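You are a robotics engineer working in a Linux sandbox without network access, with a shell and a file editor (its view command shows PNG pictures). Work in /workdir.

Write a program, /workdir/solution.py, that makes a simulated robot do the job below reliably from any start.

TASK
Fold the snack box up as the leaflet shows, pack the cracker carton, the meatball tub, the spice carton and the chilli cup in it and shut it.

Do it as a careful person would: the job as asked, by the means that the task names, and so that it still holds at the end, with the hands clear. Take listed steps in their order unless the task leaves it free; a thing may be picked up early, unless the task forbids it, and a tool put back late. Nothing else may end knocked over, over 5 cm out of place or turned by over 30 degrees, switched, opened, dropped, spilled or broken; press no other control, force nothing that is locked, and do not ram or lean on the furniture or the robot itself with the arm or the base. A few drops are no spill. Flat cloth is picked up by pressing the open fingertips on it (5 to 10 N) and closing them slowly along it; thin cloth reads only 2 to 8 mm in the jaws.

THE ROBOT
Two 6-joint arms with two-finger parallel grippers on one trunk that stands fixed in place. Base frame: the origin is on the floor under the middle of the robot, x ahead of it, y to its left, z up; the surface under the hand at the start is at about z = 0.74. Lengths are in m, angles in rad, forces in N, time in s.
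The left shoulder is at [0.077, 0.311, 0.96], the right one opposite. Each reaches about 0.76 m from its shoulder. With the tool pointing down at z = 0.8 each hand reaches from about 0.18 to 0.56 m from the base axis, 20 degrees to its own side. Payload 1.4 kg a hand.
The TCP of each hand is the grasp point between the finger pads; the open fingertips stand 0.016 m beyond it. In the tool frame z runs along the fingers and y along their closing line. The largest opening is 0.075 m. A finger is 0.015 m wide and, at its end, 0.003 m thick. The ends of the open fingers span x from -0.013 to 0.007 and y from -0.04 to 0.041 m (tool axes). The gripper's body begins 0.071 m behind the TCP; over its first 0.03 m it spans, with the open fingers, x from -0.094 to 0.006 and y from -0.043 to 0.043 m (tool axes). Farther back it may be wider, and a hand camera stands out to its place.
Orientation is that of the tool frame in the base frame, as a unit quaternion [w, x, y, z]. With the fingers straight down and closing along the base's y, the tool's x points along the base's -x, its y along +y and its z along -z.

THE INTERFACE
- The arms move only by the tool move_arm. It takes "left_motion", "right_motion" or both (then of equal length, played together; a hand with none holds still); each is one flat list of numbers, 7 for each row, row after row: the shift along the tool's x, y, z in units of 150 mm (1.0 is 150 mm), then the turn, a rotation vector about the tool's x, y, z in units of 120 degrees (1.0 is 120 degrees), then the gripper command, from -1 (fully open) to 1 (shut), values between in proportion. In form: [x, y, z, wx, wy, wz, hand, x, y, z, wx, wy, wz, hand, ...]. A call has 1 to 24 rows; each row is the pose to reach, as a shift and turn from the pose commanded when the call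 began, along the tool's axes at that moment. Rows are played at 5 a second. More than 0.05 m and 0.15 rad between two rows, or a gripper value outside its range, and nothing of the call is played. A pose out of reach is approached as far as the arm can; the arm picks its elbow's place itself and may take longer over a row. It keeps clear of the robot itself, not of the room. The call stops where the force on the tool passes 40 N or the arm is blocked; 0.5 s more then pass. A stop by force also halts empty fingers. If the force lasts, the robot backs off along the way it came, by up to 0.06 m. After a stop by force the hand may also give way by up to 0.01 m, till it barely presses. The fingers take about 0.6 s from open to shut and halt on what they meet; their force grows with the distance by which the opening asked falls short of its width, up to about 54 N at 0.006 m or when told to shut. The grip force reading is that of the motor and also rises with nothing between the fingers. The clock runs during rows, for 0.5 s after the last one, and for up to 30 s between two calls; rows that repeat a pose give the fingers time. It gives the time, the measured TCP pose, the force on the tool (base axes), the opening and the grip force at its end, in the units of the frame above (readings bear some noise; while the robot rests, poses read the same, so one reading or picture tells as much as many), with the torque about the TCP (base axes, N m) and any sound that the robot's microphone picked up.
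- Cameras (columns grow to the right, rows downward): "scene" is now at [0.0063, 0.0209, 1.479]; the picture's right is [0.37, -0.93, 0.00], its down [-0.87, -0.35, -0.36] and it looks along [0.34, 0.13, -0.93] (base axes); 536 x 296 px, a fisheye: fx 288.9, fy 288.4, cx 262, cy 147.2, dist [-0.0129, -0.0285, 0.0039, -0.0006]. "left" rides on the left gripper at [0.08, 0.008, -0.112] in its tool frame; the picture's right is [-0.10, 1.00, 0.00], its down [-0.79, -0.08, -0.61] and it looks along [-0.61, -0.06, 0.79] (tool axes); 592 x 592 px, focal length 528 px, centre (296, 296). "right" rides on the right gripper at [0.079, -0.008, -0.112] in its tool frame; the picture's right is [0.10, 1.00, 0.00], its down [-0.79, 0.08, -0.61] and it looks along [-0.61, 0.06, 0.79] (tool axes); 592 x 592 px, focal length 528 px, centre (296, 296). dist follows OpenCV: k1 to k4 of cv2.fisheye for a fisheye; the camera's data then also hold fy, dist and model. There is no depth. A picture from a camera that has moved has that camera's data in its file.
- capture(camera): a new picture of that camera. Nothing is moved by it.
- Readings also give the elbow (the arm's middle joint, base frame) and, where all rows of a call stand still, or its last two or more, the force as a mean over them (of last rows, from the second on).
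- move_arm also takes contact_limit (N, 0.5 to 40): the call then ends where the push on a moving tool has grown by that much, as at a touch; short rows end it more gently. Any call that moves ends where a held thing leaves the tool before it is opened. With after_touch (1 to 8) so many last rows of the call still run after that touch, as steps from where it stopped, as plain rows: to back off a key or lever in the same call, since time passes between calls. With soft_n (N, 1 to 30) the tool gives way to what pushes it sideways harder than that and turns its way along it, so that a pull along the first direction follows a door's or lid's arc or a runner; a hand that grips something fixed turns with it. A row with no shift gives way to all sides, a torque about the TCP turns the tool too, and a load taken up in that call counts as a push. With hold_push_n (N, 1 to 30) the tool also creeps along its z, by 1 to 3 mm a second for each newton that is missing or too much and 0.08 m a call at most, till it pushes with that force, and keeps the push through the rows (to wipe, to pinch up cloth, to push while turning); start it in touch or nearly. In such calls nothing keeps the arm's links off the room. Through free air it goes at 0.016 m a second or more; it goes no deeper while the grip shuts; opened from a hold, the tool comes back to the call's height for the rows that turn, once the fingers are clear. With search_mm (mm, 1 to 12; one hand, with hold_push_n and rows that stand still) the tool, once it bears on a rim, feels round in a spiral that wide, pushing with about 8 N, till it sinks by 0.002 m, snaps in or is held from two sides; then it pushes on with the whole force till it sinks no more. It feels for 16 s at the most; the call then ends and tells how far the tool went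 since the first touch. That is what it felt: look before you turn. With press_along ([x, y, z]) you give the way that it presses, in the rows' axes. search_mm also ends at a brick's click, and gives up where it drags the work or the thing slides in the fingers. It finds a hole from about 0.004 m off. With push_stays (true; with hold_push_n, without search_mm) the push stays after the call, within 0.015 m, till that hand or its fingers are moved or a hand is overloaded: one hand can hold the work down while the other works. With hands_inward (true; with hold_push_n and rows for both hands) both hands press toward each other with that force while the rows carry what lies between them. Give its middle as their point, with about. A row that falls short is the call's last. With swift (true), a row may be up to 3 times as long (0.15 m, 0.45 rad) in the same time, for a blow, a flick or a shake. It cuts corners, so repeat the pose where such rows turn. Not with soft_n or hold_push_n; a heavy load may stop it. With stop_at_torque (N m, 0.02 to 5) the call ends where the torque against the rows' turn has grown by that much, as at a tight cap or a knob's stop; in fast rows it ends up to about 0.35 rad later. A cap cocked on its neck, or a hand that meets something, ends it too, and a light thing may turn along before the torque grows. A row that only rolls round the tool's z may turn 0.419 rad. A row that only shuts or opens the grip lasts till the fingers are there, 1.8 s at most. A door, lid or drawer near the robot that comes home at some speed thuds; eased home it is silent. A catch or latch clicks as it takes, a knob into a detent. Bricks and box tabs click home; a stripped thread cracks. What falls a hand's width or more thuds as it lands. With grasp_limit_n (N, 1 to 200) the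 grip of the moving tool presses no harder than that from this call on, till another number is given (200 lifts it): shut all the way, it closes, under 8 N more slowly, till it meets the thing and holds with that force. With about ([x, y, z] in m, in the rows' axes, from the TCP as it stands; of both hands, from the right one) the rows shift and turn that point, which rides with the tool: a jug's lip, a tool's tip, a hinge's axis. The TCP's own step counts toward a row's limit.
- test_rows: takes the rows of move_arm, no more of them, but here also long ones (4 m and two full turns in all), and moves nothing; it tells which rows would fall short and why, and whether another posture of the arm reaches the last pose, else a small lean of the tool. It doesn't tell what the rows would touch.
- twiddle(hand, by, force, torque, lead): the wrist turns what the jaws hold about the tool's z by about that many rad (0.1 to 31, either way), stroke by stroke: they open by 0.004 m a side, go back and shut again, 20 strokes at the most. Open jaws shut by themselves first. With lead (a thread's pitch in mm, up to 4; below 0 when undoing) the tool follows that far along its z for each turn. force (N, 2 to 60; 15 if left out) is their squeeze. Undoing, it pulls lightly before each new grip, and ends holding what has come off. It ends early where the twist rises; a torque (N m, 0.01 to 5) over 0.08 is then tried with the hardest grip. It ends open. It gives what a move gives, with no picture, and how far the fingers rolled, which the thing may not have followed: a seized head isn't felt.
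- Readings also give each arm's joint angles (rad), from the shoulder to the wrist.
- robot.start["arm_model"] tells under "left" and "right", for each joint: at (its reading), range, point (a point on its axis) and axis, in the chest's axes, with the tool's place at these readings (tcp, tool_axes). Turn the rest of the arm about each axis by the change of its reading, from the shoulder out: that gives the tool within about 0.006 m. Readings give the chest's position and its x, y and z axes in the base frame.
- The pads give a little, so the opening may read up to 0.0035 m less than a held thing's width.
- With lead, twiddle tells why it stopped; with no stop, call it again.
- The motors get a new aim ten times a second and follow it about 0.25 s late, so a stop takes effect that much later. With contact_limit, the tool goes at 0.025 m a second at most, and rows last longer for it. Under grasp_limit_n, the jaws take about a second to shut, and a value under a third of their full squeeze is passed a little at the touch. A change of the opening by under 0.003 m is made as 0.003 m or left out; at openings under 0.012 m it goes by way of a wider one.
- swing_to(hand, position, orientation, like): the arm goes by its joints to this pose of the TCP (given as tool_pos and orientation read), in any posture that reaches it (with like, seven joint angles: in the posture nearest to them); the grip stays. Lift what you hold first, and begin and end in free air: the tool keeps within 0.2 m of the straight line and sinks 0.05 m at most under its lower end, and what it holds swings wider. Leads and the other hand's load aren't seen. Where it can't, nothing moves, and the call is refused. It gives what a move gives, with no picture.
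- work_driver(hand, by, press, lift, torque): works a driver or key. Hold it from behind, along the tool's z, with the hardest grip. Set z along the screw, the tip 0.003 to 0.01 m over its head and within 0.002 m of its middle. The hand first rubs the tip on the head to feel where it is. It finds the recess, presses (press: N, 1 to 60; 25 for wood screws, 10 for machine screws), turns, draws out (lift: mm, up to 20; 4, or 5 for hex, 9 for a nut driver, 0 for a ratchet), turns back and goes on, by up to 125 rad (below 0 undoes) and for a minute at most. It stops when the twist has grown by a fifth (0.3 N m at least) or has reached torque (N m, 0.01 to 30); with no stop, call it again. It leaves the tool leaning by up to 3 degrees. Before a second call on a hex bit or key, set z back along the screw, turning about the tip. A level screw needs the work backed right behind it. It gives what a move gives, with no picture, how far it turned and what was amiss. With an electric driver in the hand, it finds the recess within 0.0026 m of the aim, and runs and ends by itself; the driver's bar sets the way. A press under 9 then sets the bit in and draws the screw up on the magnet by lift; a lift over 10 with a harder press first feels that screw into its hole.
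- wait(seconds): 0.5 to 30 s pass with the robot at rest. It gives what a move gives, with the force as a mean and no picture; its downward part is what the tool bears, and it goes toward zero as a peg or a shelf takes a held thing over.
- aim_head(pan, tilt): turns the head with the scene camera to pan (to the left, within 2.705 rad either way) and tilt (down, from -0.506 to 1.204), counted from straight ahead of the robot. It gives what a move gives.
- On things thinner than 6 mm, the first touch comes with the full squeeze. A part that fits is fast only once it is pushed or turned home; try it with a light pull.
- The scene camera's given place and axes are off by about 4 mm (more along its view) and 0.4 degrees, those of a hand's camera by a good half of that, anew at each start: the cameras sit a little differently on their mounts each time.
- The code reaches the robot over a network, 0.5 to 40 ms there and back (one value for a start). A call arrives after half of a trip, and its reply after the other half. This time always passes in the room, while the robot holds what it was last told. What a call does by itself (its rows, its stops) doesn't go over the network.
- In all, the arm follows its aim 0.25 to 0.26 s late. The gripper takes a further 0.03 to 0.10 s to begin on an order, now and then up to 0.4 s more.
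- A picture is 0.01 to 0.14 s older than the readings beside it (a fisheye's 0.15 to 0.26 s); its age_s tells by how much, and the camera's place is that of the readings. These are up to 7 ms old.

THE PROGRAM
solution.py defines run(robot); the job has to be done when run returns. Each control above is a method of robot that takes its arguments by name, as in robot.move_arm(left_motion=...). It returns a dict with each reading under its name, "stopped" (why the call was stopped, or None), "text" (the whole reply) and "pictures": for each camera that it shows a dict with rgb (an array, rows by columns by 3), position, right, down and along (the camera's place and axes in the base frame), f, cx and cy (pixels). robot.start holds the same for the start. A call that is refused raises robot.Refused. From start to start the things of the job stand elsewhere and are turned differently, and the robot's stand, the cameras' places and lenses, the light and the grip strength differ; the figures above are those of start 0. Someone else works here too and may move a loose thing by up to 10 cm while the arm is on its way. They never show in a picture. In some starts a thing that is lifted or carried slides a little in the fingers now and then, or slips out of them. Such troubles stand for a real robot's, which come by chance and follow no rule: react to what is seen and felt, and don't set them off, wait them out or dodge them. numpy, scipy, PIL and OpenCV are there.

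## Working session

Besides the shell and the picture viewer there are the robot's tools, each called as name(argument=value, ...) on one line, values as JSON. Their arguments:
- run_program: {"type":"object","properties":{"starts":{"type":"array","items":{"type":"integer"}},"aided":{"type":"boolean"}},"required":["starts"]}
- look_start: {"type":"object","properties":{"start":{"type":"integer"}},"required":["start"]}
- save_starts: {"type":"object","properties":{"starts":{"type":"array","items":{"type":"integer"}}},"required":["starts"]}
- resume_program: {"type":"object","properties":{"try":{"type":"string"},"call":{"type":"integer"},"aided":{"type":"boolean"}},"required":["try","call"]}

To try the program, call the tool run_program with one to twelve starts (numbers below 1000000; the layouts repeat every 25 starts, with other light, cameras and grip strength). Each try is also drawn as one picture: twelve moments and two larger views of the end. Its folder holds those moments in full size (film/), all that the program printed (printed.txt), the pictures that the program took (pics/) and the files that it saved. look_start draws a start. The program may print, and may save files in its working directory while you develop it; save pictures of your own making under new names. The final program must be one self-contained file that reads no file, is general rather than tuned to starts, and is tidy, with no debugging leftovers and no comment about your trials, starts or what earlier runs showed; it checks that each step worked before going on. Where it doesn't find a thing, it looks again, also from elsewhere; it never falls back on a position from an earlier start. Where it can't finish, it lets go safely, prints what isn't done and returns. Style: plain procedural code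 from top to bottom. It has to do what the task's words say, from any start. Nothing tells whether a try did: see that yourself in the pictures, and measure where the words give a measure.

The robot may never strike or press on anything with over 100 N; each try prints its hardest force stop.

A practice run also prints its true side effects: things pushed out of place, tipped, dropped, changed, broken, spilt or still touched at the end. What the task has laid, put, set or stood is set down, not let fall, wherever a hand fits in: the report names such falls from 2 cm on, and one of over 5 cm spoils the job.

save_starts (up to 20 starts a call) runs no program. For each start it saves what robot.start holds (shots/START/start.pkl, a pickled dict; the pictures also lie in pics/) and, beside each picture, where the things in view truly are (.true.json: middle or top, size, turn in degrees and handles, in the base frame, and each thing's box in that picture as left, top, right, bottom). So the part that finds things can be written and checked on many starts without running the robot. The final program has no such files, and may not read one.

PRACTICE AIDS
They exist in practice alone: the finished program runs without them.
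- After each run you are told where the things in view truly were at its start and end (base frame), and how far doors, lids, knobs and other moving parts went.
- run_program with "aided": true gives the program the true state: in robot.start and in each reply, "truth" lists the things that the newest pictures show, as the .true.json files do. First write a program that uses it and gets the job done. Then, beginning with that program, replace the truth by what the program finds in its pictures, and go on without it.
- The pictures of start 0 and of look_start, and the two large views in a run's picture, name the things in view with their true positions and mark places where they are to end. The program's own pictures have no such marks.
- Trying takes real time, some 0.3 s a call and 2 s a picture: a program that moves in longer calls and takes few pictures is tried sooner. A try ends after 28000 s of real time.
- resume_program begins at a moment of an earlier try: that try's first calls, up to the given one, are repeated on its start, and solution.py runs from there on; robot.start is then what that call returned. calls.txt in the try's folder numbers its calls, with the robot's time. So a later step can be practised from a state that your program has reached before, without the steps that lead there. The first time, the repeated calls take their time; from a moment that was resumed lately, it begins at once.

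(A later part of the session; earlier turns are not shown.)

```bash
cd /workdir; for s in 0 4 10 18 22 23; do echo "== $s"; cut -c1-200 runs/091_start$s/log.txt; done
```

```text
== 0
6 survey edge 195 board low -41 leaflet [ 541.3 -493.4] [628.7 -82.6] box [ 373.9 -226.2  -23. ]  box 380 -217 y-23 z1 t0
19 cal left 6 (1300, 1391) joints [-0.1 -0.3 -0.2 -0.3 -1.   3.2] base [-3.5 -7.5 -1.2] lag [0.2 0.9 0.5 0.3 0.5 0.5] nudge 0.22 38s
33 cal right 6 (982, 1025) joints [ 0.4  0.1 -0.3 -2.7  2.  -0.6] base [-18.6  -7.3  -2.3] lag [0.2 0.8 0.6 0.3 0.4 0.2] nudge 0.33 38s
# 35 slide [ 368.  -273.2    0. ] 88 t=165  box 376 -261 y-7 z1 t0 | off [-0.5  1.6  0.3]  27s
# 88 slide [ 368.  -273.2    0. ] 124 t=222  box 376 -264 y-4 z1 t0 | off [-1.1  0.3  0.3]  21s
149 cal left 11 (2727, 2864) joints [-0.2  0.  -0.3  0.2 -1.3  3.1] base [-4.1 -6.2 -2.8] lag [0.1 0.6 0.4 0.2 0.4 0.4] nudge 0.47 62s
176 cal right 11 (1725, 1788) joints [ 0.3 -0.7 -0.1 -2.9  2.1 -0.5] base [-17.2  -6.4  -2.4] lag [0.3 0.7 0.1 0.1 0.5 0.2] nudge 0.43 62s
# 178 lift_side far 210 t=415 Sf=21 Eff=1 Efn=1 Ebf=1 box 373 -265 y-5 z1 t0 | off [-0.3  1.2 -0.3]  19s
# 210 raise_side far 246 t=478 Sf=78 Eff=-1 Efn=1 Ebf=-1 box 371 -266 y-5 z1 t0 | off [ 0.4 -0.  -1.2]  21s
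# 246 carry [ 420.  -273.2    0. ] 264 t=519 Sf=78 Eff=-1 Efn=1 Ebf=-1 box 418 -264 y0 z1 t0 | off [-0.6  1.1 -0.8]  16s
# 264 lift_side near 301 t=591 Sf=78 Sn=20 Eff=-1 Efn=1 WT=1 Ebf=-1 Ebn=1 box 420 -264 y0 z1 t0 | off [-0.  -0.6 -0.2] {'Sf': -3} 26s
# 301 raise_side near 343 t=657 Sf=78 Sn=77 Eff=-1 Efn=-1 WT=1 Ebf=-1 Ebn=-1 LF=1 box 430 -265 y2 z1 t0 | off [-0.9  0.8 -0. ]  18s
# 343 carry [ 368.  -273.2    0. ] 360 t=690 Sf=78 Sn=77 Eff=-1 Efn=-1 WT=1 Ebf=-1 Ebn=-1 LF=1 box 379 -264 y0 z1 t0 | off [-0.3  0.6 -0.3]  14s
# 360 turn_front_ear far 384 t=745 Sf=78 Sn=77 Eff=75 Efn=-1 Ebf=-1 Ebn=-1 box 382 -265 y1 z1 t0 | off [-0.3  0.4 -0.7]  19s
# 384 turn_front_ear near 408 t=800 Sf=78 Sn=77 Eff=75 Efn=75 Ebf=-1 Ebn=-1 box 379 -265 y0 z1 t0 | off [-0.8  1.1 -0.8]  21s
# 408 roll_front_wall Trying again: something is in the left or right hand's way
447 t=864 Sf=79 Sn=77 Eff=75 Efn=75 Ebn=-1 box 376 -269 y0 z1 t0 | off [-1.2  0.9 -0.7]  21s
# 447 roll_front_wall Trying again: something is in the left or right hand's way
477 t=917 Sf=79 Sn=77 Eff=75 Efn=75 WT=1 IW=1 Ebn=-1 box 372 -272 y-1 z1 t0 | off [-0.7  1.8  0. ]  21s
# 477 roll_front_wall Trying again: something is in the left or right hand's way
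512 t=975 Sf=79 Sn=77 Eff=75 Efn=75 Ebn=-1 box 370 -275 y-1 z1 t0 | off [ 0.1  2.  -0.2]  19s
# 512 roll_front_wall   fit not borne out 3 (645, 700) [('FW', (3, 4)), ('WT', (1, 1)), ('IW', (117, 117))]
  fit not borne out 5 (1073, 1160) [('FW', (5, 6)), ('WT', (1, 1)), ('IW', (146, 146))]
  fit not borne out 7 (1356, 1455) [('FW', (7, 8)), ('WT', (1, 1)), ('IW', (209, 209))]
  fit not borne out 9 (1882, 2037) [('FW', (9, 10)), ('WT', (1, 1)), ('IW', (263, 265))]
  LOOK FAILED the pictures do not show how the box stands
592 t=1172 Sf=79 Sn=77 Eff=75 Efn=75 Ebn=-1 box 370 -209 y-1 z1 t0 | off [-0.6  0.4 -0.6]  140s
FAIL the inner wall does not stay folded 
END 592 t=1172 real 1385s Sf=79 Sn=77 Eff=75 Efn=75 Ebn=-1 box 370 -209 y-1 z1 t0
== 4
6 survey edge 198 board low 5 leaflet [ 551.3 -469.4] [638.7 -58.6] box [ 393.6 -187.2    0.5]  box 392 -187 y0 z0 t0
20 cal left 6 (1224, 1295) joints [-0.7 -0.5 -1.   2.4 -3.2  0.6] base [ 8.8  0.3 -2.3] lag [0.1 0.7 0.3 0.2 0.5 0.3] nudge 0.37 41s
34 cal right 6 (880, 928) joints [ 0.2 -0.1  0.9  2.8 -0.8  0.7] base [18.5 -4.8 -2.2] lag [0.3 0.4 0.4 0.5 0.4 0.1] nudge 0.24 40s
# 36 slide [ 368. -235.    0.] 75 t=157  box 371 -233 y0 z1 t0 | off [ 0.3  0.5 -0.4]  22s
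100 cal left 11 (2004, 2096) joints [-0.7 -0.3 -0.4  2.4 -3.1  0.4] base [ 9.3 -0.8 -2.9] lag [0.1 0.8 0.4 0.3 0.3 0.3] nudge 0.47 74s
124 cal right 11 (1631, 1716) joints [-0.  -0.6  0.4  2.9 -0.8  0.5] base [18.2 -3.2 -2.3] lag [0.1 0.4 0.3 0.3 0.5 0.2] nudge 0.36 64s
# 127 lift_side far 159 t=352 Sf=21 Eff=1 Efn=1 Ebf=1 box 368 -235 y-2 z1 t0 | off [0.3 0.3 0.8]  19s
# 159 raise_side far 198 t=419 Sf=78 Eff=-1 Efn=1 Ebf=-1 box 369 -239 y-2 z1 t0 | off [ 0.6 -0.  -0.4]  22s
# 198 carry [ 420. -235.    0.] 216 t=455 Sf=78 Eff=-1 Efn=1 Ebf=-1 box 412 -235 y-1 z1 t0 | off [-0.7  2.   0.5]  16s
# 216 lift_side near 248 t=515 Sf=78 Sn=21 Eff=-1 Efn=1 WT=1 Ebf=-1 box 413 -235 y0 z1 t0 | off [ 0.1  1.2 -0. ]  19s
# 248 raise_side near 293 t=583 Sf=78 Sn=78 Eff=-1 Efn=-1 WT=1 Ebf=-1 Ebn=-1 box 420 -234 y2 z1 t0 | off [0.6 1.9 0.2]  22s
# 293 carry [ 368. -235.    0.] 309 t=615 Sf=78 Sn=77 Eff=-1 Efn=-1 WT=1 Ebf=-1 Ebn=-1 box 362 -236 y0 z1 t0 | off [1.2 0.9 0.5]  17s
# 309 turn_front_ear far 333 t=669 Sf=78 Sn=77 Eff=75 Efn=-1 Ebf=-1 Ebn=-1 box 369 -237 y2 z1 t0 | off [0.9 0.6 0.1]  17s
# 333 turn_front_ear near 358 t=727 Sf=78 Sn=78 Eff=75 Efn=75 Ebf=-1 Ebn=-1 box 367 -237 y1 z1 t0 | off [0.  1.2 0.3]  17s
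# 358 roll_front_wall Trying again: something is in the left or right hand's way
392 t=784 Sf=78 Sn=78 Eff=75 Efn=75 Ebf=-1 Ebn=-1 box 365 -239 y1 z1 t0 | off [0.3 1.2 0.4]  22s
# 392 roll_front_wall Trying again: something is in the left or right hand's way
426 t=843 Sf=78 Sn=78 Eff=75 Efn=75 Ebn=-1 box 364 -241 y1 z1 t0 | off [0.7 1.3 0.5]  23s
# 426 roll_front_wall Trying again: something is in the left or right hand's way
460 t=900 Sf=78 Sn=78 Eff=75 Efn=75 Ebn=-1 box 364 -243 y1 z1 t0 | off [-0.   1.7  0.4]  21s
# 460 roll_front_wall Trying again: something is in the left or right hand's way
490 t=954 Sf=78 Sn=78 Eff=75 Efn=75 WT=1 IW=1 box 364 -244 y1 z1 t0 | off [-0.3  1.2  0.5]  19s
FAIL the inner wall does not stay folded 
END 490 t=954 real 1109s Sf=78 Sn=78 Eff=75 Efn=75 WT=1 IW=1 box 364 -244 y1 z1 t0
== 10
6 survey edge 291 board low 118 leaflet [ 729.2 -394. ] [670.8  22. ] box [ 429.7 -163.1   -5.7]  box 435 -170 y-5 z0 t0
19 cal left 6 (1454, 1547) joints [-0.2 -0.3 -0.3 -4.1 -0.7 -6.1] base [-18.1   3.2   4.2] lag [0.2 0.6 0.5 0.5 0.6 0.5] nudge 0.21 46s
33 cal right 6 (804, 836) joints [-0.4  0.6 -0.1 -1.9 -0.8 -2.5] base [-8.5  9.5 -1.1] lag [0.2 0.6 0.3 0.3 0.4 0.2] nudge 0.25 39s
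# 35 slide [ 368. -235.    0.] 77 t=162  box 383 -238 y0 z1 t0 | off [0.8 1.3 0.7]  26s
102 cal left 11 (1965, 2069) joints [-0.2 -0.2 -0.1 -3.8 -0.7 -6. ] base [-18.   1.   1.] lag [0.3 0.7 0.2 0.2 0.5 0.2] nudge 0.50 75s
125 cal right 11 (1660, 1689) joints [-0.4  0.6  0.3 -1.9 -0.8 -2.6] base [-9.9  9.1 -0.6] lag [0.2 0.4 0.5 0.4 0.3 0.2] nudge 0.33 62s
# 127 lift_side far 158 t=349 Sf=22 Eff=1 Ebf=1 box 382 -238 y-1 z1 t0 | off [-0.7 -0.2 -0. ]  18s
# 158 raise_side far 
  >> 182 raise_side:63 stopped in row 6 (right hand): the held thing left the tool; the commanded pose is now the measured one
199 t=416 Sf=36 Eff=1 Ebf=1 box 372 -239 y-5 z1 t0 | off [ 0.2  0.5 -0. ]  19s
# 199 raise_side far 234 t=478 Sf=79 Eff=-1 Ebf=-1 box 377 -242 y-4 z1 t0 | off [ 0.1  0.5 -0.4]  22s
# 234 carry [ 451. -235.    0.] 251 t=513 Sf=79 Eff=-1 Ebf=-1 box 449 -241 y0 z1 t0 | off [ 0.4  0.3 -0.2]  14s
# 251 lift_side near 284 t=571 Sf=79 Sn=18 Eff=-1 Efn=1 WT=1 Ebf=-1 Ebn=1 box 451 -241 y1 z1 t0 | off [-0.3  0.8 -0.4]  23s
# 284 raise_side near 323 t=641 Sf=79 Sn=27 Eff=-1 Efn=1 WT=1 Ebf=-1 Ebn=1 box 467 -238 y6 z1 t0 | off [-0.1  0.1 -0.3]  25s
# 323 carry [ 451. -235.    0.] 340 t=676 Sf=60 Sn=26 Eff=-1 Efn=1 WT=1 Ebf=-1 Ebn=1 box 416 -265 y16 z1 t0 | off [-0.6  0.3 -0.6]  15s
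# 340 slide [ 451. -235.    0.] 379 t=734 Sf=60 Sn=26 Eff=-1 Efn=1 Ebf=-1 Ebn=1 box 446 -249 y4 z1 t0 | off [0.  1.  0.1]  17s
# 379 raise_side near 413 t=793 Sf=60 Sn=29 Eff=-1 Efn=1 Ebf=-1 Ebn=1 box 458 -246 y8 z1 t0 | off [-1.1 -0.  -0.5]  21s
# 413 slide [ 451. -235.    0.] 447 t=851 Sf=60 Sn=29 Eff=-1 Efn=1 Ebf=-1 Ebn=1 box 456 -245 y3 z1 t0 | off [-0.2  0.8 -0.7]  22s
# 447 raise_side near 481 t=908 Sf=60 Sn=32 Eff=-1 Ebf=-1 Ebn=1 box 468 -243 y6 z1 t0 | off [-1.   0.8 -0.4]  20s
# 481 slide [ 451. -235.    0.] 515 t=968 Sf=60 Sn=32 Eff=-1 Ebf=-1 Ebn=1 box 460 -242 y3 z1 t0 | off [ 0.1  0.2 -0.1]  24s
# 515 raise_side near 551 t=1031 Sf=60 Sn=33 Eff=-1 Ebf=-1 Ebn=1 box 473 -240 y7 z1 t0 | off [ 0.3  0.3 -0.4]  18s
FAIL the near side does not stay folded 
END 551 t=1031 real 1166s Sf=60 Sn=33 Eff=-1 Ebf=-1 Ebn=1 box 473 -240 y7 z1 t0
== 18
6 survey edge 288 board low -10 leaflet [ 645.8 -562. ] [ 704.2 -146. ] box [ 486.3 -231.3  -12.8]  box 496 -228 y-13 z0 t0
20 cal left 5 (946, 975) joints [-0.2 -0.1 -0.3  3.7 -0.1 -0. ] base [ 9.2 -2.8 -3.2] lag [0.2 0.6 0.6 0.4 0.4 0.3] nudge 0.40 49s
34 cal right 6 (851, 937) joints [-1.  -0.   0.5 -3.9 -2.9 -0.3] base [-19.3  -2.5   2.7] lag [0.1 0.4 0.3 0.2 0.3 0.2] nudge 0.23 34s
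# 36 slide [ 368.  -241.9    0. ] 87 t=173  box 405 -240 y-4 z1 t0 | off [ 1.4  0.8 -0.4]  27s
# 87 slide [ 368.  -241.9    0. ] 124 t=236  box 389 -241 y-2 z1 t0 | off [ 1.3  2.  -0.9]  29s
# 124 slide [ 368.  -241.9    0. ] 156 t=290  box 388 -241 y-2 z1 t0 | off [ 0.9  1.2 -0.7]  22s
# 156 slide [ 368.  -241.9    0. ] 187 t=341  box 388 -241 y-2 z1 t0 | off [-0.   1.2 -0.7]  17s
212 cal left 11 (1990, 2040) joints [ 0.1  0.3  0.2  3.3 -0.   0.3] base [12.5 -2.5 -0.1] lag [0.2 0.8 0.3 0.3 0.3 0.4] nudge 0.67 58s
235 cal right 11 (1465, 1538) joints [-0.8  0.1 -0.4 -3.2 -3.  -0. ] base [-21.1  -3.8   0.9] lag [0.3 0.6 0.3 0.1 0.5 0.3] nudge 0.45 51s
# 237 lift_side far 269 t=519 Sf=21 Eff=1 Efn=1 Ebf=1 box 384 -242 y-4 z1 t0 | off [0.  1.  0.8]  20s
# 269 raise_side far 308 t=587 Sf=78 Eff=-1 Efn=1 Ebf=-1 box 380 -244 y-5 z1 t0 | off [ 0.5 -0.7  0.6]  24s
# 308 carry [ 448.  -241.9    0. ] 326 t=628 Sf=78 Eff=-1 Efn=1 Ebf=-1 box 449 -241 y0 z1 t0 | off [-0.1  0.   0.7]  20s
# 326 lift_side near 359 t=685 Sf=78 Sn=18 Eff=-1 Efn=1 WT=1 Ebf=-1 Ebn=1 box 451 -241 y1 z1 t0 | off [-0.8 -0.9  0.2]  17s
# 359 raise_side near Trying again: something is in the right or left hand's way
394 t=737 Sf=77 Sn=18 Eff=-1 Efn=1 WT=1 Ebf=-1 Ebn=1 box 484 -234 y10 z1 t0 | off [-0.9  0.   0.2]  17s
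# 394 carry [ 448.  -241.9    0. ] 410 t=769 Sf=71 Sn=18 Eff=-1 Efn=1 WT=1 Ebf=-1 Ebn=1 box 480 -234 y10 z1 t0 | off [-0.7 -0.3  0.8]  13s
# 410 carry [ 448.  -241.9    0. ] 
  >> 414 bring_to:41>carry:122>take:105>close_on:109 stopped in row 8 (right hand): the arm was blocked (hand on something outside); the commanded pose is now the 
Trying again: the right arm stopped: stopped in row 8 (right hand): the arm was blocked (hand on something outside); the commanded pose is now the measured one
426 t=800 Sf=69 Sn=18 Eff=-1 Efn=1 WT=1 Ebf=-1 Ebn=1 box 480 -234 y11 z1 t0 | off [-0.9  0.2 -0.2]  18s
# 426 carry [ 448.  -241.9    0. ] 
  >> 430 bring_to:41>carry:122>take:105>close_on:109 stopped in row 10 (right hand): the force on the tool passed its limit at 40 N (the readings are from after th
Trying again: the right arm stopped: stopped in row 10 (right hand): the force on the tool passed its limit at 40 N (the readings are from after the stop); the commanded pose is now the measured one
442 t=830 Sf=69 Sn=18 Eff=-1 Efn=1 WT=1 Ebf=-1 Ebn=1 box 476 -235 y11 z1 t0 | off [-0.9 -0.   0.4]  16s
# 442 carry [ 448.  -241.9    0. ] 
  >> 447 bring_to:41>carry:122>take:105>close_on:109 stopped in row 8 (right hand): the force on the tool passed its limit at 40 N (the readings are from after the
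Trying again: the right arm stopped: stopped in row 8 (right hand): the force on the tool passed its limit at 40 N (the readings are from after the stop); the commanded pose is now the measured one
459 t=863 Sf=30 Sn=17 Eff=1 Efn=1 WT=1 Ebn=1 Wf=1 box 445 -265 y22 z1 t0 | off [ 0.  -0.1  0.2] {'Sf': 25, 'Ebf': -7} 18s
# 459 slide [ 448.  -241.9    0. ] 499 t=920 Sf=31 Sn=17 Eff=1 Efn=1 Ebn=1 Wf=1 box 449 -250 y6 z1 t0 | off [-0.4  0.6  0.6]  19s
# 499 slide [ 448.  -241.9    0. ] 532 t=976 Sf=31 Sn=17 Eff=1 Efn=1 Ebn=1 Wf=1 box 454 -246 y2 z1 t0 | off [-0.4 -0.1  0.7]  22s
FAIL the box could not be moved to where it can be worked on 
END 532 t=976 real 1075s Sf=31 Sn=17 Eff=1 Efn=1 Ebn=1 Wf=1 box 454 -246 y2 z1 t0
== 22
6 survey edge 243 board low 106 leaflet [ 650.4 -341.5] [679.6  77.5] box [ 482.6 -118.1  -12.7]  box 485 -117 y-13 z0 t0
19 cal left 5 (1169, 1236) joints [-0.3  0.2  0.  -6.   0.   1.5] base [-30.4  -3.6   3.9] lag [0.2 0.5 0.3 0.3 0.2 0.2] nudge 0.25 40s
32 cal right 6 (769, 819) joints [-0.  -0.3 -0.1  1.3 -1.  -4.3] base [ 5.1 -0.8 -5.3] lag [0.3 0.6 0.1 0.3 0.4 0.3] nudge 0.30 37s
# 34 slide [ 368. -235.    0.] 
  >> 52 bring_to:41>slide:92>work:320 stopped in row 1 (left hand): the arm was blocked (hand on something outside); the commanded pose is now the m
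Trying again: the left or right arm stopped: stopped in row 1 (left hand): the arm was blocked (hand on something outside); the commanded pose is now the measured one
65 t=149  box 486 -117 y-13 z1 t0 | off [0.2 1.2 0.1]  26s
# 65 slide [ 368. -235.    0.] 
  >> 84 bring_to:41>slide:92>work:320 stopped in row 1 (left hand): the arm was blocked (hand on something outside); the commanded pose is now the m
Trying again: the left or right arm stopped: stopped in row 1 (left hand): the arm was blocked (hand on something outside); the commanded pose is now the measured one
97 t=205  box 483 -123 y-12 z1 t0 | off [-0.5  1.5 -0.1]  27s
# 97 slide [ 368. -235.    0.] 145 t=273  box 385 -227 y0 z1 t0 | off [ 0.9  0.6 -0.2]  22s
# 145 slide [ 368. -235.    0.] 175 t=322  box 373 -233 y-1 z1 t0 | off [0.2 0.8 0.3]  18s
201 cal left 11 (2303, 2404) joints [-0.5  0.3 -0.7 -6.2  0.   1.2] base [-32.1  -3.8   2.7] lag [0.1 0.7 0.  0.  0.4 0.2] nudge 0.58 58s
227 cal right 10 (1312, 1340) joints [ 0.  -0.5  0.3  1.  -0.9 -4. ] base [ 3.5 -1.7 -1.7] lag [0.4 0.6 0.6 0.2 0.3 0.1] nudge 0.46 55s
# 229 lift_side far 261 t=512 Sf=22 Eff=1 Efn=1 Ebf=1 box 373 -235 y-1 z1 t0 | off [ 0.3  0.7 -0.7]  20s
# 261 raise_side far 300 t=582 Sf=78 Eff=-1 Efn=1 Ebf=-1 box 373 -237 y-2 z1 t0 | off [-0.5  1.2 -0.2]  24s
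# 300 carry [ 420. -235.    0.] 316 t=616 Sf=78 Eff=-1 Efn=1 Ebf=-1 box 419 -235 y0 z1 t0 | off [-0.3  1.1 -0.6]  17s
# 316 lift_side near 349 t=672 Sf=78 Sn=22 Eff=-1 Efn=1 WT=1 Ebf=-1 box 423 -238 y0 z1 t0 | off [-0.8  1.6  0. ]  17s
# 349 raise_side near 
  >> 372 raise_side:61>work:320 stopped in row 1 (left hand): the arm was blocked (hand on something outside); the commanded pose is now the m
Trying again: the right or left arm stopped: stopped in row 1 (left hand): the arm was blocked (hand on something outside); the commanded pose is now the measured one
386 t=729 Sf=77 Sn=28 Eff=-1 Efn=1 WT=1 Ebf=-1 box 446 -237 y5 z1 t0 | off [-0.6  1.4  0.3]  20s
# 386 carry [ 420. -235.    0.] 402 t=759 Sf=78 Sn=28 Eff=-1 Efn=1 WT=1 Ebf=-1 box 424 -235 y0 z1 t0 | off [-0.4  1.5  0.2]  13s
# 402 raise_side near 436 t=815 Sf=78 Sn=31 Eff=-1 WT=1 Ebf=-1 box 438 -234 y4 z1 t0 | off [-0.2  1.4  0.3]  21s
# 436 carry [ 420. -235.    0.] 453 t=850 Sf=78 Sn=31 Eff=-1 WT=1 Ebf=-1 box 418 -235 y0 z1 t0 | off [-1.1  0.6 -0. ]  16s
# 453 raise_side near 
  >> 473 raise_side:61>work:320 stopped in row 1 (left hand): the arm was blocked (hand on something outside); the commanded pose is now the m
Trying again: the right or left arm stopped: stopped in row 1 (left hand): the arm was blocked (hand on something outside); the commanded pose is now the measured one
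485 t=901 Sf=78 Sn=31 Eff=-1 WT=1 Ebf=-1 box 435 -236 y3 z1 t0 | off [-1.2  0.4  0.1]  27s
# 485 raise_side near 520 t=962 Sf=78 Sn=78 Eff=-1 Efn=-1 WT=1 Ebf=-1 box 440 -237 y5 z1 t0 | off [-0.4  1.3 -0.4]  23s
# 520 carry [ 368. -235.    0.] 536 t=995 Sf=77 Sn=78 Eff=-1 Efn=-1 WT=1 Ebf=-1 box 378 -231 y0 z1 t0 | off [-0.  -0.  -0.1]  17s
# 536 turn_front_ear far 560 t=1047 Sf=78 Sn=78 Eff=76 Ebf=-1 box 383 -235 y1 z1 t0 | off [ 0.1  0.5 -0.7]  19s
# 560 carry [ 368. -235.    0.] 576 t=1077 Sf=78 Sn=77 Eff=76 Ebf=-1 box 370 -234 y0 z1 t0 | off [ 0.4  0.2 -0.2]  15s
# 576 turn_front_ear near 601 t=1134 Sf=78 Sn=78 Eff=76 Efn=76 Ebf=-1 box 370 -235 y0 z1 t0 | off [ 0.5 -0.2 -0.5]  23s
# 601 roll_front_wall 
  >> 664 roll_front_wall:164>shove:342 stopped in row 1 (left hand): the force on the tool passed its limit at 40 N (the readings are from after the 
Trying again: the left or right arm stopped: stopped in row 1 (left hand): the force on the tool passed its limit at 40 N (the readings are from after the stop); the commanded pose is now the measured
  fit not borne out 3 (488, 635) [('FW', (0, 5)), ('WT', (0, 0)), ('IW', (73, 122))]
  fit not borne out 5 (861, 1131) [('FW', (0, 9)), ('WT', (0, 2)), ('IW', (106, 188))]
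  fit not borne out 7 (1132, 1521) [('FW', (0, 11)), ('WT', (0, 3)), ('IW', (142, 273))]
  fit not borne out 9 (1402, 1922) [('FW', (0, 14)), ('WT', (1, 2)), ('IW', (190, 364))]
  LOOK FAILED the pictures do not show how the box stands
699 t=1339 Sf=78 Sn=77 Eff=78 Efn=77 FW=52 WT=52 IW=28 box 367 -217 y1 z1 t0 | off [-0.2 -0.4 -0.7] {'FW': 48, 'WT': 57, 'IW': 114} 150s
# 699 carry [ 368. -235.    0.] 715 t=1367 Sf=78 Sn=77 Eff=77 Efn=77 FW=50 WT=52 IW=28 box 368 -231 y0 z1 t0 | off [-0.6  0.1 -0.4]  15s
# 715 roll_front_wall   fit not borne out 3 (622, 669) [('FW', (2, 2)), ('WT', (1, 2)), ('IW', (29, 44))]
  fit not borne out 5 (1008, 1098) [('FW', (4, 6)), ('WT', (3, 4)), ('IW', (37, 69))]
  fit not borne out 7 (1259, 1385) [('FW', (6, 6)), ('WT', (2, 2)), ('IW', (130, 186))]
  fit not borne out 9 (1716, 1895) [('FW', (6, 6)), ('WT', (1, 1)), ('IW', (148, 205))]
  LOOK FAILED the pictures do not show how the box stands
804 t=1554 Sf=78 Sn=75 Eff=76 Efn=75 FW=16 WT=41 IW=22 box 369 -198 y-2 z1 t0 | off [-0.2  0.2 -0.1] {'WT': 89, 'IW': 33} 123s
# 804 carry [ 368. -235.    0.] 820 t=1583 Sf=78 Sn=75 Eff=75 Efn=75 FW=16 WT=41 IW=22 box 367 -234 y-1 z1 t0 | off [-0.2  0.6  0.2] {'IW': -3} 14s
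# 820 roll_front_wall   fit not borne out 3 (649, 695) [('FW', (3, 4)), ('WT', (0, 1)), ('IW', (111, 111))]
  fit not borne out 5 (1192, 1288) [('FW', (4, 5)), ('WT', (2, 2)), ('IW', (219, 226))]
  fit not borne out 7 (1445, 1570) [('FW', (4, 5)), ('WT', (2, 2)), ('IW', (260, 270))]
  fit not borne out 9 (2043, 2198) [('FW', (6, 7)), ('WT', (1, 2)), ('IW', (371, 383))]
  LOOK FAILED the pictures do not show how the box stands
901 t=1766 Sf=78 Sn=75 Eff=76 Efn=75 FW=15 WT=44 IW=24 box 373 -194 y-4 z1 t0 | off [-0.6  0.5  0.1] {'WT': -3, 'IW': 4} 127s
# 901 carry [ 368. -235.    0.] 917 t=1796 Sf=78 Sn=75 Eff=75 Efn=75 FW=15 WT=44 IW=24 box 370 -230 y-1 z1 t0 | off [-0.5  0.7 -0.3] {'WT': -4, 'IW': 3} 14s
# 917 roll_front_wall   fit not borne out 3 (601, 635) [('FW', (3, 4)), ('WT', (1, 1)), ('IW', (88, 90))]
  fit not borne out 5 (1032, 1109) [('FW', (4, 6)), ('WT', (1, 1)), ('IW', (160, 164))]
  fit not borne out 7 (1436, 1536) [('FW', (5, 8)), ('WT', (1, 1)), ('IW', (253, 257))]
  fit not borne out 9 (2039, 2163) [('FW', (6, 9)), ('WT', (1, 1)), ('IW', (360, 365))]
  LOOK FAILED the pictures do not show how the box stands
998 t=1965 Sf=78 Sn=75 Eff=76 Efn=75 FW=15 WT=44 IW=24 box 372 -199 y-3 z1 t0 | off [-0.8 -0.1 -0.7]  118s
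FAIL the inner wall does not stay folded 
END 998 t=1965 real 2306s Sf=78 Sn=75 Eff=76 Efn=75 FW=15 WT=44 IW=24 box 372 -199 y-3 z1 t0
== 23
6 survey edge 246 board low -62 leaflet [ 627.1 -489.9] [742.9 -86.1] box [ 415.8 -283.9   -1.2]  box 412 -288 y-1 z0 t0
20 cal left 6 (1430, 1571) joints [-0.2 -0.1  0.3 -2.1 -0.1  1.1] base [-6.1  1.5  0.2] lag [0.2 0.8 0.3 0.5 0.3 0.4] nudge 0.31 47s
35 cal right 6 (685, 725) joints [-0.2  0.3  0.8  0.5 -2.  -1.8] base [12.6  1.  -1.8] lag [0.3 0.6 0.6 0.6 0.4 0.3] nudge 0.31 44s
# 37 slide [ 368.  -294.4    0. ] 74 t=160  box 371 -297 y0 z1 t0 | off [ 1.2 -0.4  0.5]  22s
100 cal left 11 (2290, 2402) joints [-0.1 -0.4  0.2 -2.2  0.2  1.1] base [-4.9  3.   0.6] lag [0.2 0.8 0.6 0.3 0.3 0.4] nudge 0.53 73s
123 cal right 10 (1481, 1548) joints [-0.2  0.5  0.5  0.4 -1.7 -1.7] base [11.   1.6  1. ] lag [0.3 0.4 0.5 0.3 0.4 0.4] nudge 0.37 62s
# 125 lift_side far 157 t=347 Sf=21 Eff=1 Efn=1 Ebf=1 box 367 -299 y-2 z1 t0 | off [-0.4  0.9  0.3]  19s
# 157 raise_side far 193 t=412 Sf=78 Efn=1 box 366 -303 y-2 z1 t0 | off [-0.   0.7 -0.3]  23s
# 193 carry [ 420.  -294.4    0. ] 211 t=451 Sf=78 Efn=1 box 410 -300 y0 z1 t0 | off [-0.6  1.9 -0.1]  18s
# 211 lift_side near 245 t=512 Sf=78 Sn=21 Efn=1 Ebn=1 box 412 -300 y0 z1 t0 | off [-1.1  0.6  0.1]  21s
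# 245 raise_side near 280 t=572 Sf=78 Sn=78 box 418 -301 y2 z1 t0 | off [ 0.1  1.7 -0. ]  20s
# 280 carry [ 368.  -294.4    0. ] 296 t=604 Sf=78 Sn=78 box 367 -299 y1 z1 t0 | off [0.4 1.1 0.1]  16s
# 296 turn_front_ear far 320 t=657 Sf=78 Sn=78 Eff=76 box 368 -301 y1 z1 t0 | off [0.5 1.2 0. ]  19s
# 320 turn_front_ear near 345 t=715 Sf=78 Sn=78 Eff=76 Efn=76 box 368 -300 y1 z1 t0 | off [-0.6  0.8 -0.1]  17s
# 345 roll_front_wall   fit not borne out 3 (369, 462) [('FW', (1, 4)), ('WT', (0, 1)), ('IW', (0, 1))]
  fit not borne out 5 (739, 959) [('FW', (2, 5)), ('WT', (0, 2)), ('IW', (108, 202))]
  fit not borne out 7 (1085, 1422) [('FW', (5, 8)), ('WT', (0, 2)), ('IW', (145, 284))]
  fit not borne out 9 (1368, 1833) [('FW', (4, 11)), ('WT', (1, 4)), ('IW', (182, 374))]
  LOOK FAILED the pictures do not show how the box stands
457 t=960 Sf=78 Sn=78 Eff=78 Efn=78 FW=51 WT=54 IW=45 Ebf=-1 Wf=1 box 348 -199 y1 z1 t0 | off [-0.3  0.9 -0.2] {'Eff': 4, 'FW': 54, 'WT': 92, 'IW': 55} 177s
# 457 carry [ 368.  -294.4    0. ] 473 t=991 Sf=78 Sn=78 Eff=78 Efn=77 FW=50 WT=54 IW=44 Ebf=-1 Wf=1 box 359 -298 y0 z1 t0 | off [0.9 1.7 0.3]  15s
# 473 roll_front_wall   fit not borne out 3 (644, 737) [('FW', (1, 1)), ('WT', (0, 0)), ('IW', (33, 42))]
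  fit not borne out 5 (1159, 1310) [('FW', (4, 5)), ('WT', (1, 1)), ('IW', (176, 220))]
  fit not borne out 7 (1528, 1743) [('FW', (5, 6)), ('WT', (0, 0)), ('IW', (224, 303))]
  fit not borne out 9 (2140, 2410) [('FW', (5, 6)), ('WT', (0, 0)), ('IW', (319, 401))]
  LOOK FAILED the pictures do not show how the box stands
557 t=1188 Sf=78 Sn=76 Eff=75 Efn=75 FW=13 WT=42 IW=36 Wf=1 box 361 -204 y-1 z1 t0 | off [-0.1 -0.1 -0.3] {'WT': 5, 'IW': -4} 142s
# 557 carry [ 368.  -294.4    0. ] 573 t=1217 Sf=78 Sn=76 Eff=75 Efn=75 FW=13 WT=42 IW=36 Wf=1 box 358 -296 y0 z1 t0 | off [-0.5  1.  -0.2] {'WT': 5, 'IW': -4} 13s
# 573 roll_front_wall   fit not borne out 3 (605, 668) [('FW', (1, 1)), ('WT', (0, 1)), ('IW', (21, 25))]
  fit not borne out 5 (1091, 1192) [('FW', (2, 2)), ('WT', (0, 1)), ('IW', (32, 50))]
  fit not borne out 7 (1390, 1563) [('FW', (2, 2)), ('WT', (1, 2)), ('IW', (41, 95))]
  fit not borne out 9 (1760, 1926) [('FW', (5, 5)), ('WT', (2, 2)), ('IW', (17, 36))]
  LOOK FAILED the pictures do not show how the box stands
652 t=1397 Sf=78 Sn=76 Eff=74 Efn=75 FW=13 WT=42 IW=34 Wf=1 box 362 -199 y-4 z1 t0 | off [-0.1  0.  -0.2] {'WT': 61, 'IW': 58} 120s
# 652 carry [ 368.  -294.4    0. ] 668 t=1426 Sf=78 Sn=76 Eff=74 Efn=75 FW=13 WT=43 IW=34 Wf=1 box 359 -297 y0 z1 t0 | off [ 0.5  0.2 -0.2] {'IW': -4} 14s
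# 668 roll_front_wall   fit not borne out 3 (637, 717) [('FW', (2, 2)), ('WT', (0, 0)), ('IW', (37, 45))]
  fit not borne out 5 (1004, 1140) [('FW', (3, 3)), ('WT', (0, 0)), ('IW', (51, 85))]
  fit not borne out 7 (1432, 1598) [('FW', (3, 5)), ('WT', (0, 0)), ('IW', (190, 233))]
  fit not borne out 9 (1988, 2202) [('FW', (3, 6)), ('WT', (0, 0)), ('IW', (291, 334))]
  LOOK FAILED the pictures do not show how the box stands
748 t=1612 Sf=78 Sn=76 Eff=73 Efn=75 FW=13 WT=42 IW=34 Wf=1 box 363 -200 y-4 z1 t0 | off [-0.7  0.5  0.2]  127s
FAIL the inner wall does not stay folded 
END 748 t=1612 real 1967s Sf=78 Sn=76 Eff=73 Efn=75 FW=13 WT=42 IW=34 Wf=1 box 363 -200 y-4 z1 t0
```

```bash
cd /workdir && python3 tools/lv.py 091 10 291 308 Sn; echo; python3 tools/lv.py 091 23 252 268 Sn; echo; python3 tools/lv.py 091 10 166 185 Sf r
```

```text
291 58>press:24 |l 0 97 -1 (0 2 0) F -0.1 -0.8 -10.5 w0.0 g43 | Sn=18 b 451 -241 1
292 58>press:25 |l 2 98 -0 (2 2 0) F -0.1 -0.3 -10.7 w0.0 g43 | Sn=18 b 451 -241 1
293 59>raise_sid |r -149 -47 12 (-2 -2 -0) F -0.0 0.1 0.6 w60.2 g0 | Sn=18 b 451 -241 1
294 60>raise_sid |r -134 -47 1 (4 -2 -1) F 3.0 0.1 0.5 w60.5 g2 | Sn=16 b 453 -241 1
295 61>work:320 |l 0 97 -1 (0 0 -0) F -0.6 -0.3 -10.3 w0.0 g43 |r -133 -47 2 (5 -2 -0) F 4.4 0.5 0.5 w60.5 g1 | Sn=16 b 453 -241 1
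296 61>work:320 |l 1 97 -1 (1 1 -0) F -0.9 -0.3 -10.2 w0.0 g43 |r -129 -48 9 (6 -3 -0) F 4.3 1.0 0.8 w60.5 g2 | Sn=24 b 454 -241 2
297 61>work:320 |l 1 97 -1 (1 0 0) F -1.1 -0.2 -9.9 w0.0 g43 |r -126 -48 14 (6 -3 -1) F 4.3 1.4 1.7 w60.5 g2 | Sn=31 b 455 -241 2
298 61>work:320 |l 2 98 -1 (2 1 -0) F -1.1 -0.9 -10.5 w0.0 g42 |r -121 -48 21 (7 -3 1) F 4.7 2.0 1.0 w60.5 g2 | Sn=35 b 458 -240 3
299 61>work:320 |l 3 97 -0 (2 1 1) F -1.2 -0.8 -10.4 w0.0 g43 |r -121 -48 21 (7 -3 1) F 4.5 2.6 0.9 w60.5 g2 | Sn=35 b 458 -240 3
300 61>work:320 |l 2 98 -1 (2 1 0) F -1.5 -0.4 -10.1 w0.0 g43 |r -121 -47 21 (7 -2 1) F 4.5 3.1 0.1 w60.5 g2 | Sn=35 b 458 -240 3
301 61>work:320 |l 2 98 -1 (2 1 -0) F -1.6 0.2 -9.6 w0.0 g43 |r -121 -45 21 (7 -0 1) F 4.0 2.9 0.6 w60.5 g2 | Sn=35 b 458 -240 3
302 61>work:320 |l 2 98 -1 (2 1 -0) F -1.7 0.5 -9.3 w0.0 g43 |r -117 -44 26 (6 1 1) F 4.1 2.8 -0.3 w60.5 g1 | Sn=42 b 458 -240 3
303 61>work:320 |l 3 98 -1 (2 1 -0) F -1.7 0.4 -9.2 w0.0 g43 |r -114 -44 28 (3 1 -2) F 3.7 2.3 0.9 w60.5 g2 | Sn=44 b 460 -240 3
304 61>work:320 |l 4 98 -1 (3 1 -0) F -1.7 -0.0 -9.4 w0.0 g43 |r -110 -45 31 (1 -0 -2) F 3.8 1.9 1.4 w60.5 g2 | Sn=49 b 461 -240 4
305 61>work:320 |l 5 98 0 (5 2 1) F -1.8 -0.3 -9.7 w0.0 g43 |r -100 -47 34 (4 -2 -1) F 3.7 2.2 0.2 w60.5 g1 | Sn=55 b 466 -239 5
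306 61>work:320 |l 5 99 -1 (4 2 -1) F -1.8 -0.5 -9.6 w0.0 g43 |r -98 -46 36 (-0 -1 -1) F 3.6 2.3 0.5 w60.5 g2 | Sn=58 b 466 -239 5
307 62>raise_sid |r -97 -48 30 (-2 -3 -5) F -0.0 0.3 0.5 w0.3 g0 | Sn=27 b 466 -239 5
308 63>raise_sid |r -64 -45 23 (6 -0 -5) F -0.3 -0.3 -0.2 w0.3 g0 | Sn=27 b 466 -239 5

252 58>press:23 |l -4 97 13 (-4 2 -4) F -0.1 1.2 1.5 w0.0 g37 | Sn=21 b 412 -300 0
253 58>press:24 |l -4 96 1 (-4 1 2) F 0.5 -0.8 -10.3 w0.0 g36 | Sn=21 b 412 -301 0
254 58>press:25 |l -5 96 2 (-1 -0 1) F 0.2 -0.1 -9.9 w0.0 g37 | Sn=21 b 412 -301 0
255 59>raise_sid |r -149 -45 15 (-2 0 1) F 0.2 0.1 -1.1 w60.4 g0 | Sn=21 b 412 -301 0
256 60>raise_sid |r -132 -50 4 (6 -5 -0) F 3.1 0.8 -1.5 w60.7 g2 | Sn=20 b 414 -300 1
257 61>work:320 |l -5 97 1 (-1 0 0) F -0.5 -0.0 -9.4 w0.0 g36 |r -132 -50 3 (6 -5 -1) F 3.6 1.4 -1.0 w60.7 g1 | Sn=20 b 414 -300 1
258 61>work:320 |l -4 97 1 (-1 0 0) F -0.7 -0.2 -9.5 w0.0 g37 |r -129 -49 9 (6 -4 -1) F 3.6 1.9 -0.7 w60.7 g2 | Sn=28 b 414 -300 1
259 61>work:320 |l -4 96 1 (-0 -0 0) F -0.8 0.1 -9.4 w0.0 g37 |r -127 -49 14 (5 -4 -2) F 3.4 2.2 1.0 w60.7 g2 | Sn=33 b 414 -300 1
260 61>work:320 |l -3 97 1 (0 1 0) F -1.0 0.3 -9.0 w0.0 g36 |r -121 -48 21 (6 -3 0) F 4.0 2.5 -0.2 w60.7 g2 | Sn=40 b 416 -300 1
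261 61>work:320 |l -3 97 1 (1 1 0) F -1.0 0.2 -9.1 w0.0 g37 |r -119 -47 25 (4 -2 -1) F 3.5 2.5 1.3 w60.7 g2 | Sn=43 b 416 -300 1
262 61>work:320 |l -2 98 1 (2 1 0) F -1.0 -0.3 -9.4 w0.0 g37 |r -112 -48 30 (5 -3 -0) F 3.7 2.8 0.4 w60.7 g2 | Sn=51 b 419 -299 2
263 61>work:320 |l -2 97 1 (2 1 0) F -1.1 -0.1 -9.2 w0.0 g37 |r -108 -47 32 (2 -2 -1) F 3.3 3.0 2.2 w60.7 g2 | Sn=56 b 419 -299 2
264 61>work:320 |l -2 98 1 (2 1 0) F -1.0 -0.5 -9.5 w0.0 g37 |r -104 -46 34 (0 -1 -1) F 3.2 2.7 2.8 w60.7 g2 | Sn=61 b 419 -299 2
265 61>work:320 |l -2 97 1 (2 1 -0) F -0.9 -0.5 -9.6 w0.0 g37 |r -100 -46 36 (-2 -1 -0) F 3.4 2.6 1.4 w60.7 g1 | Sn=66 b 420 -299 2
266 62>raise_sid |r -88 -50 36 (7 -5 2) F -0.5 0.8 -2.7 w2.0 g54 | Sn=84 b 419 -301 2
267 63>raise_sid |r -62 -48 28 (8 -3 1) F -1.9 1.5 -3.9 w2.0 g54 | Sn=128 b 418 -301 2
268 66>raise_sid |l -3 96 1 (1 -0 0) F -1.8 -0.5 -9.1 w0.0 g37 |r -56 -48 22 (8 -3 1) F 5.3 0.2 -16.4 w26.1 g4 | Sn=142 b 418 -301 2

166 58>press:25 |r 117 -45 65 (0 -0 3) F 0.1 0.2 -0.8 w60.2 g0 | Sf=22 b 382 -239 -1
167 59>raise_sid |r 147 -45 18 (0 -0 3) F -0.0 0.1 -0.4 w60.2 g0 | Sf=22 b 382 -239 -1
168 60>raise_sid |r 135 -46 1 (-2 -1 -4) F -3.8 -0.2 0.6 w60.2 g2 | Sf=18 b 382 -239 -1
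169 61>work:320 |r 131 -46 5 (-6 -1 -0) F -4.0 0.1 -1.1 w60.5 g2 | Sf=22 b 379 -238 -2
170 61>work:320 |r 131 -46 5 (-4 -1 -6) F -4.2 -0.1 0.4 w60.5 g2 | Sf=22 b 379 -238 -2
171 61>work:320 |r 126 -46 12 (-5 -1 -4) F -4.5 0.1 0.9 w60.5 g2 | Sf=32 b 378 -238 -2
172 61>work:320 |r 122 -47 17 (-5 -2 -5) F -5.1 0.2 1.9 w60.5 g2 | Sf=38 b 378 -238 -2
173 61>work:320 |r 116 -47 23 (-6 -2 -4) F -5.5 0.6 1.9 w60.5 g2 | Sf=46 b 377 -238 -3
174 61>work:320 |r 109 -49 27 (-7 -4 -3) F -5.5 1.1 1.5 w60.5 g3 | Sf=53 b 374 -238 -3
175 61>work:320 |r 104 -48 30 (-6 -3 -3) F -5.3 1.6 0.9 w60.5 g2 | Sf=59 b 374 -238 -3
176 61>work:320 |r 97 -47 33 (-7 -2 -2) F -4.9 2.1 0.8 w60.5 g2 | Sf=69 b 374 -238 -3
177 61>work:320 |r 96 -46 33 (-8 -1 -2) F -4.1 2.4 -0.0 w60.5 g2 | Sf=70 b 374 -238 -3
178 61>work:320 |r 97 -44 35 (-7 1 -0) F -3.2 2.3 -1.0 w60.2 g1 | Sf=70 b 374 -238 -3
179 61>work:320 |r 100 -43 35 (-4 2 -1) F -2.5 2.2 -0.8 w60.2 g1 | Sf=67 b 374 -238 -3
180 61>work:320 |r 99 -44 33 (2 1 -3) F -2.9 1.8 1.1 w60.2 g2 | Sf=68 b 374 -238 -3
181 62>raise_sid |r 111 -48 34 (16 -3 -1) F -1.5 0.6 -1.9 w3.1 g55 | Sf=49 b 373 -239 -4
182 63>raise_sid |r 69 -46 21 w0.0 g34 | Sf=36 b 373 -239 -4
185 63>recover:2 |r 69 -45 21 (-0 0 0) F -0.0 -0.0 0.1 w0.0 g34 | Sf=36 b 373 -239 -4
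```

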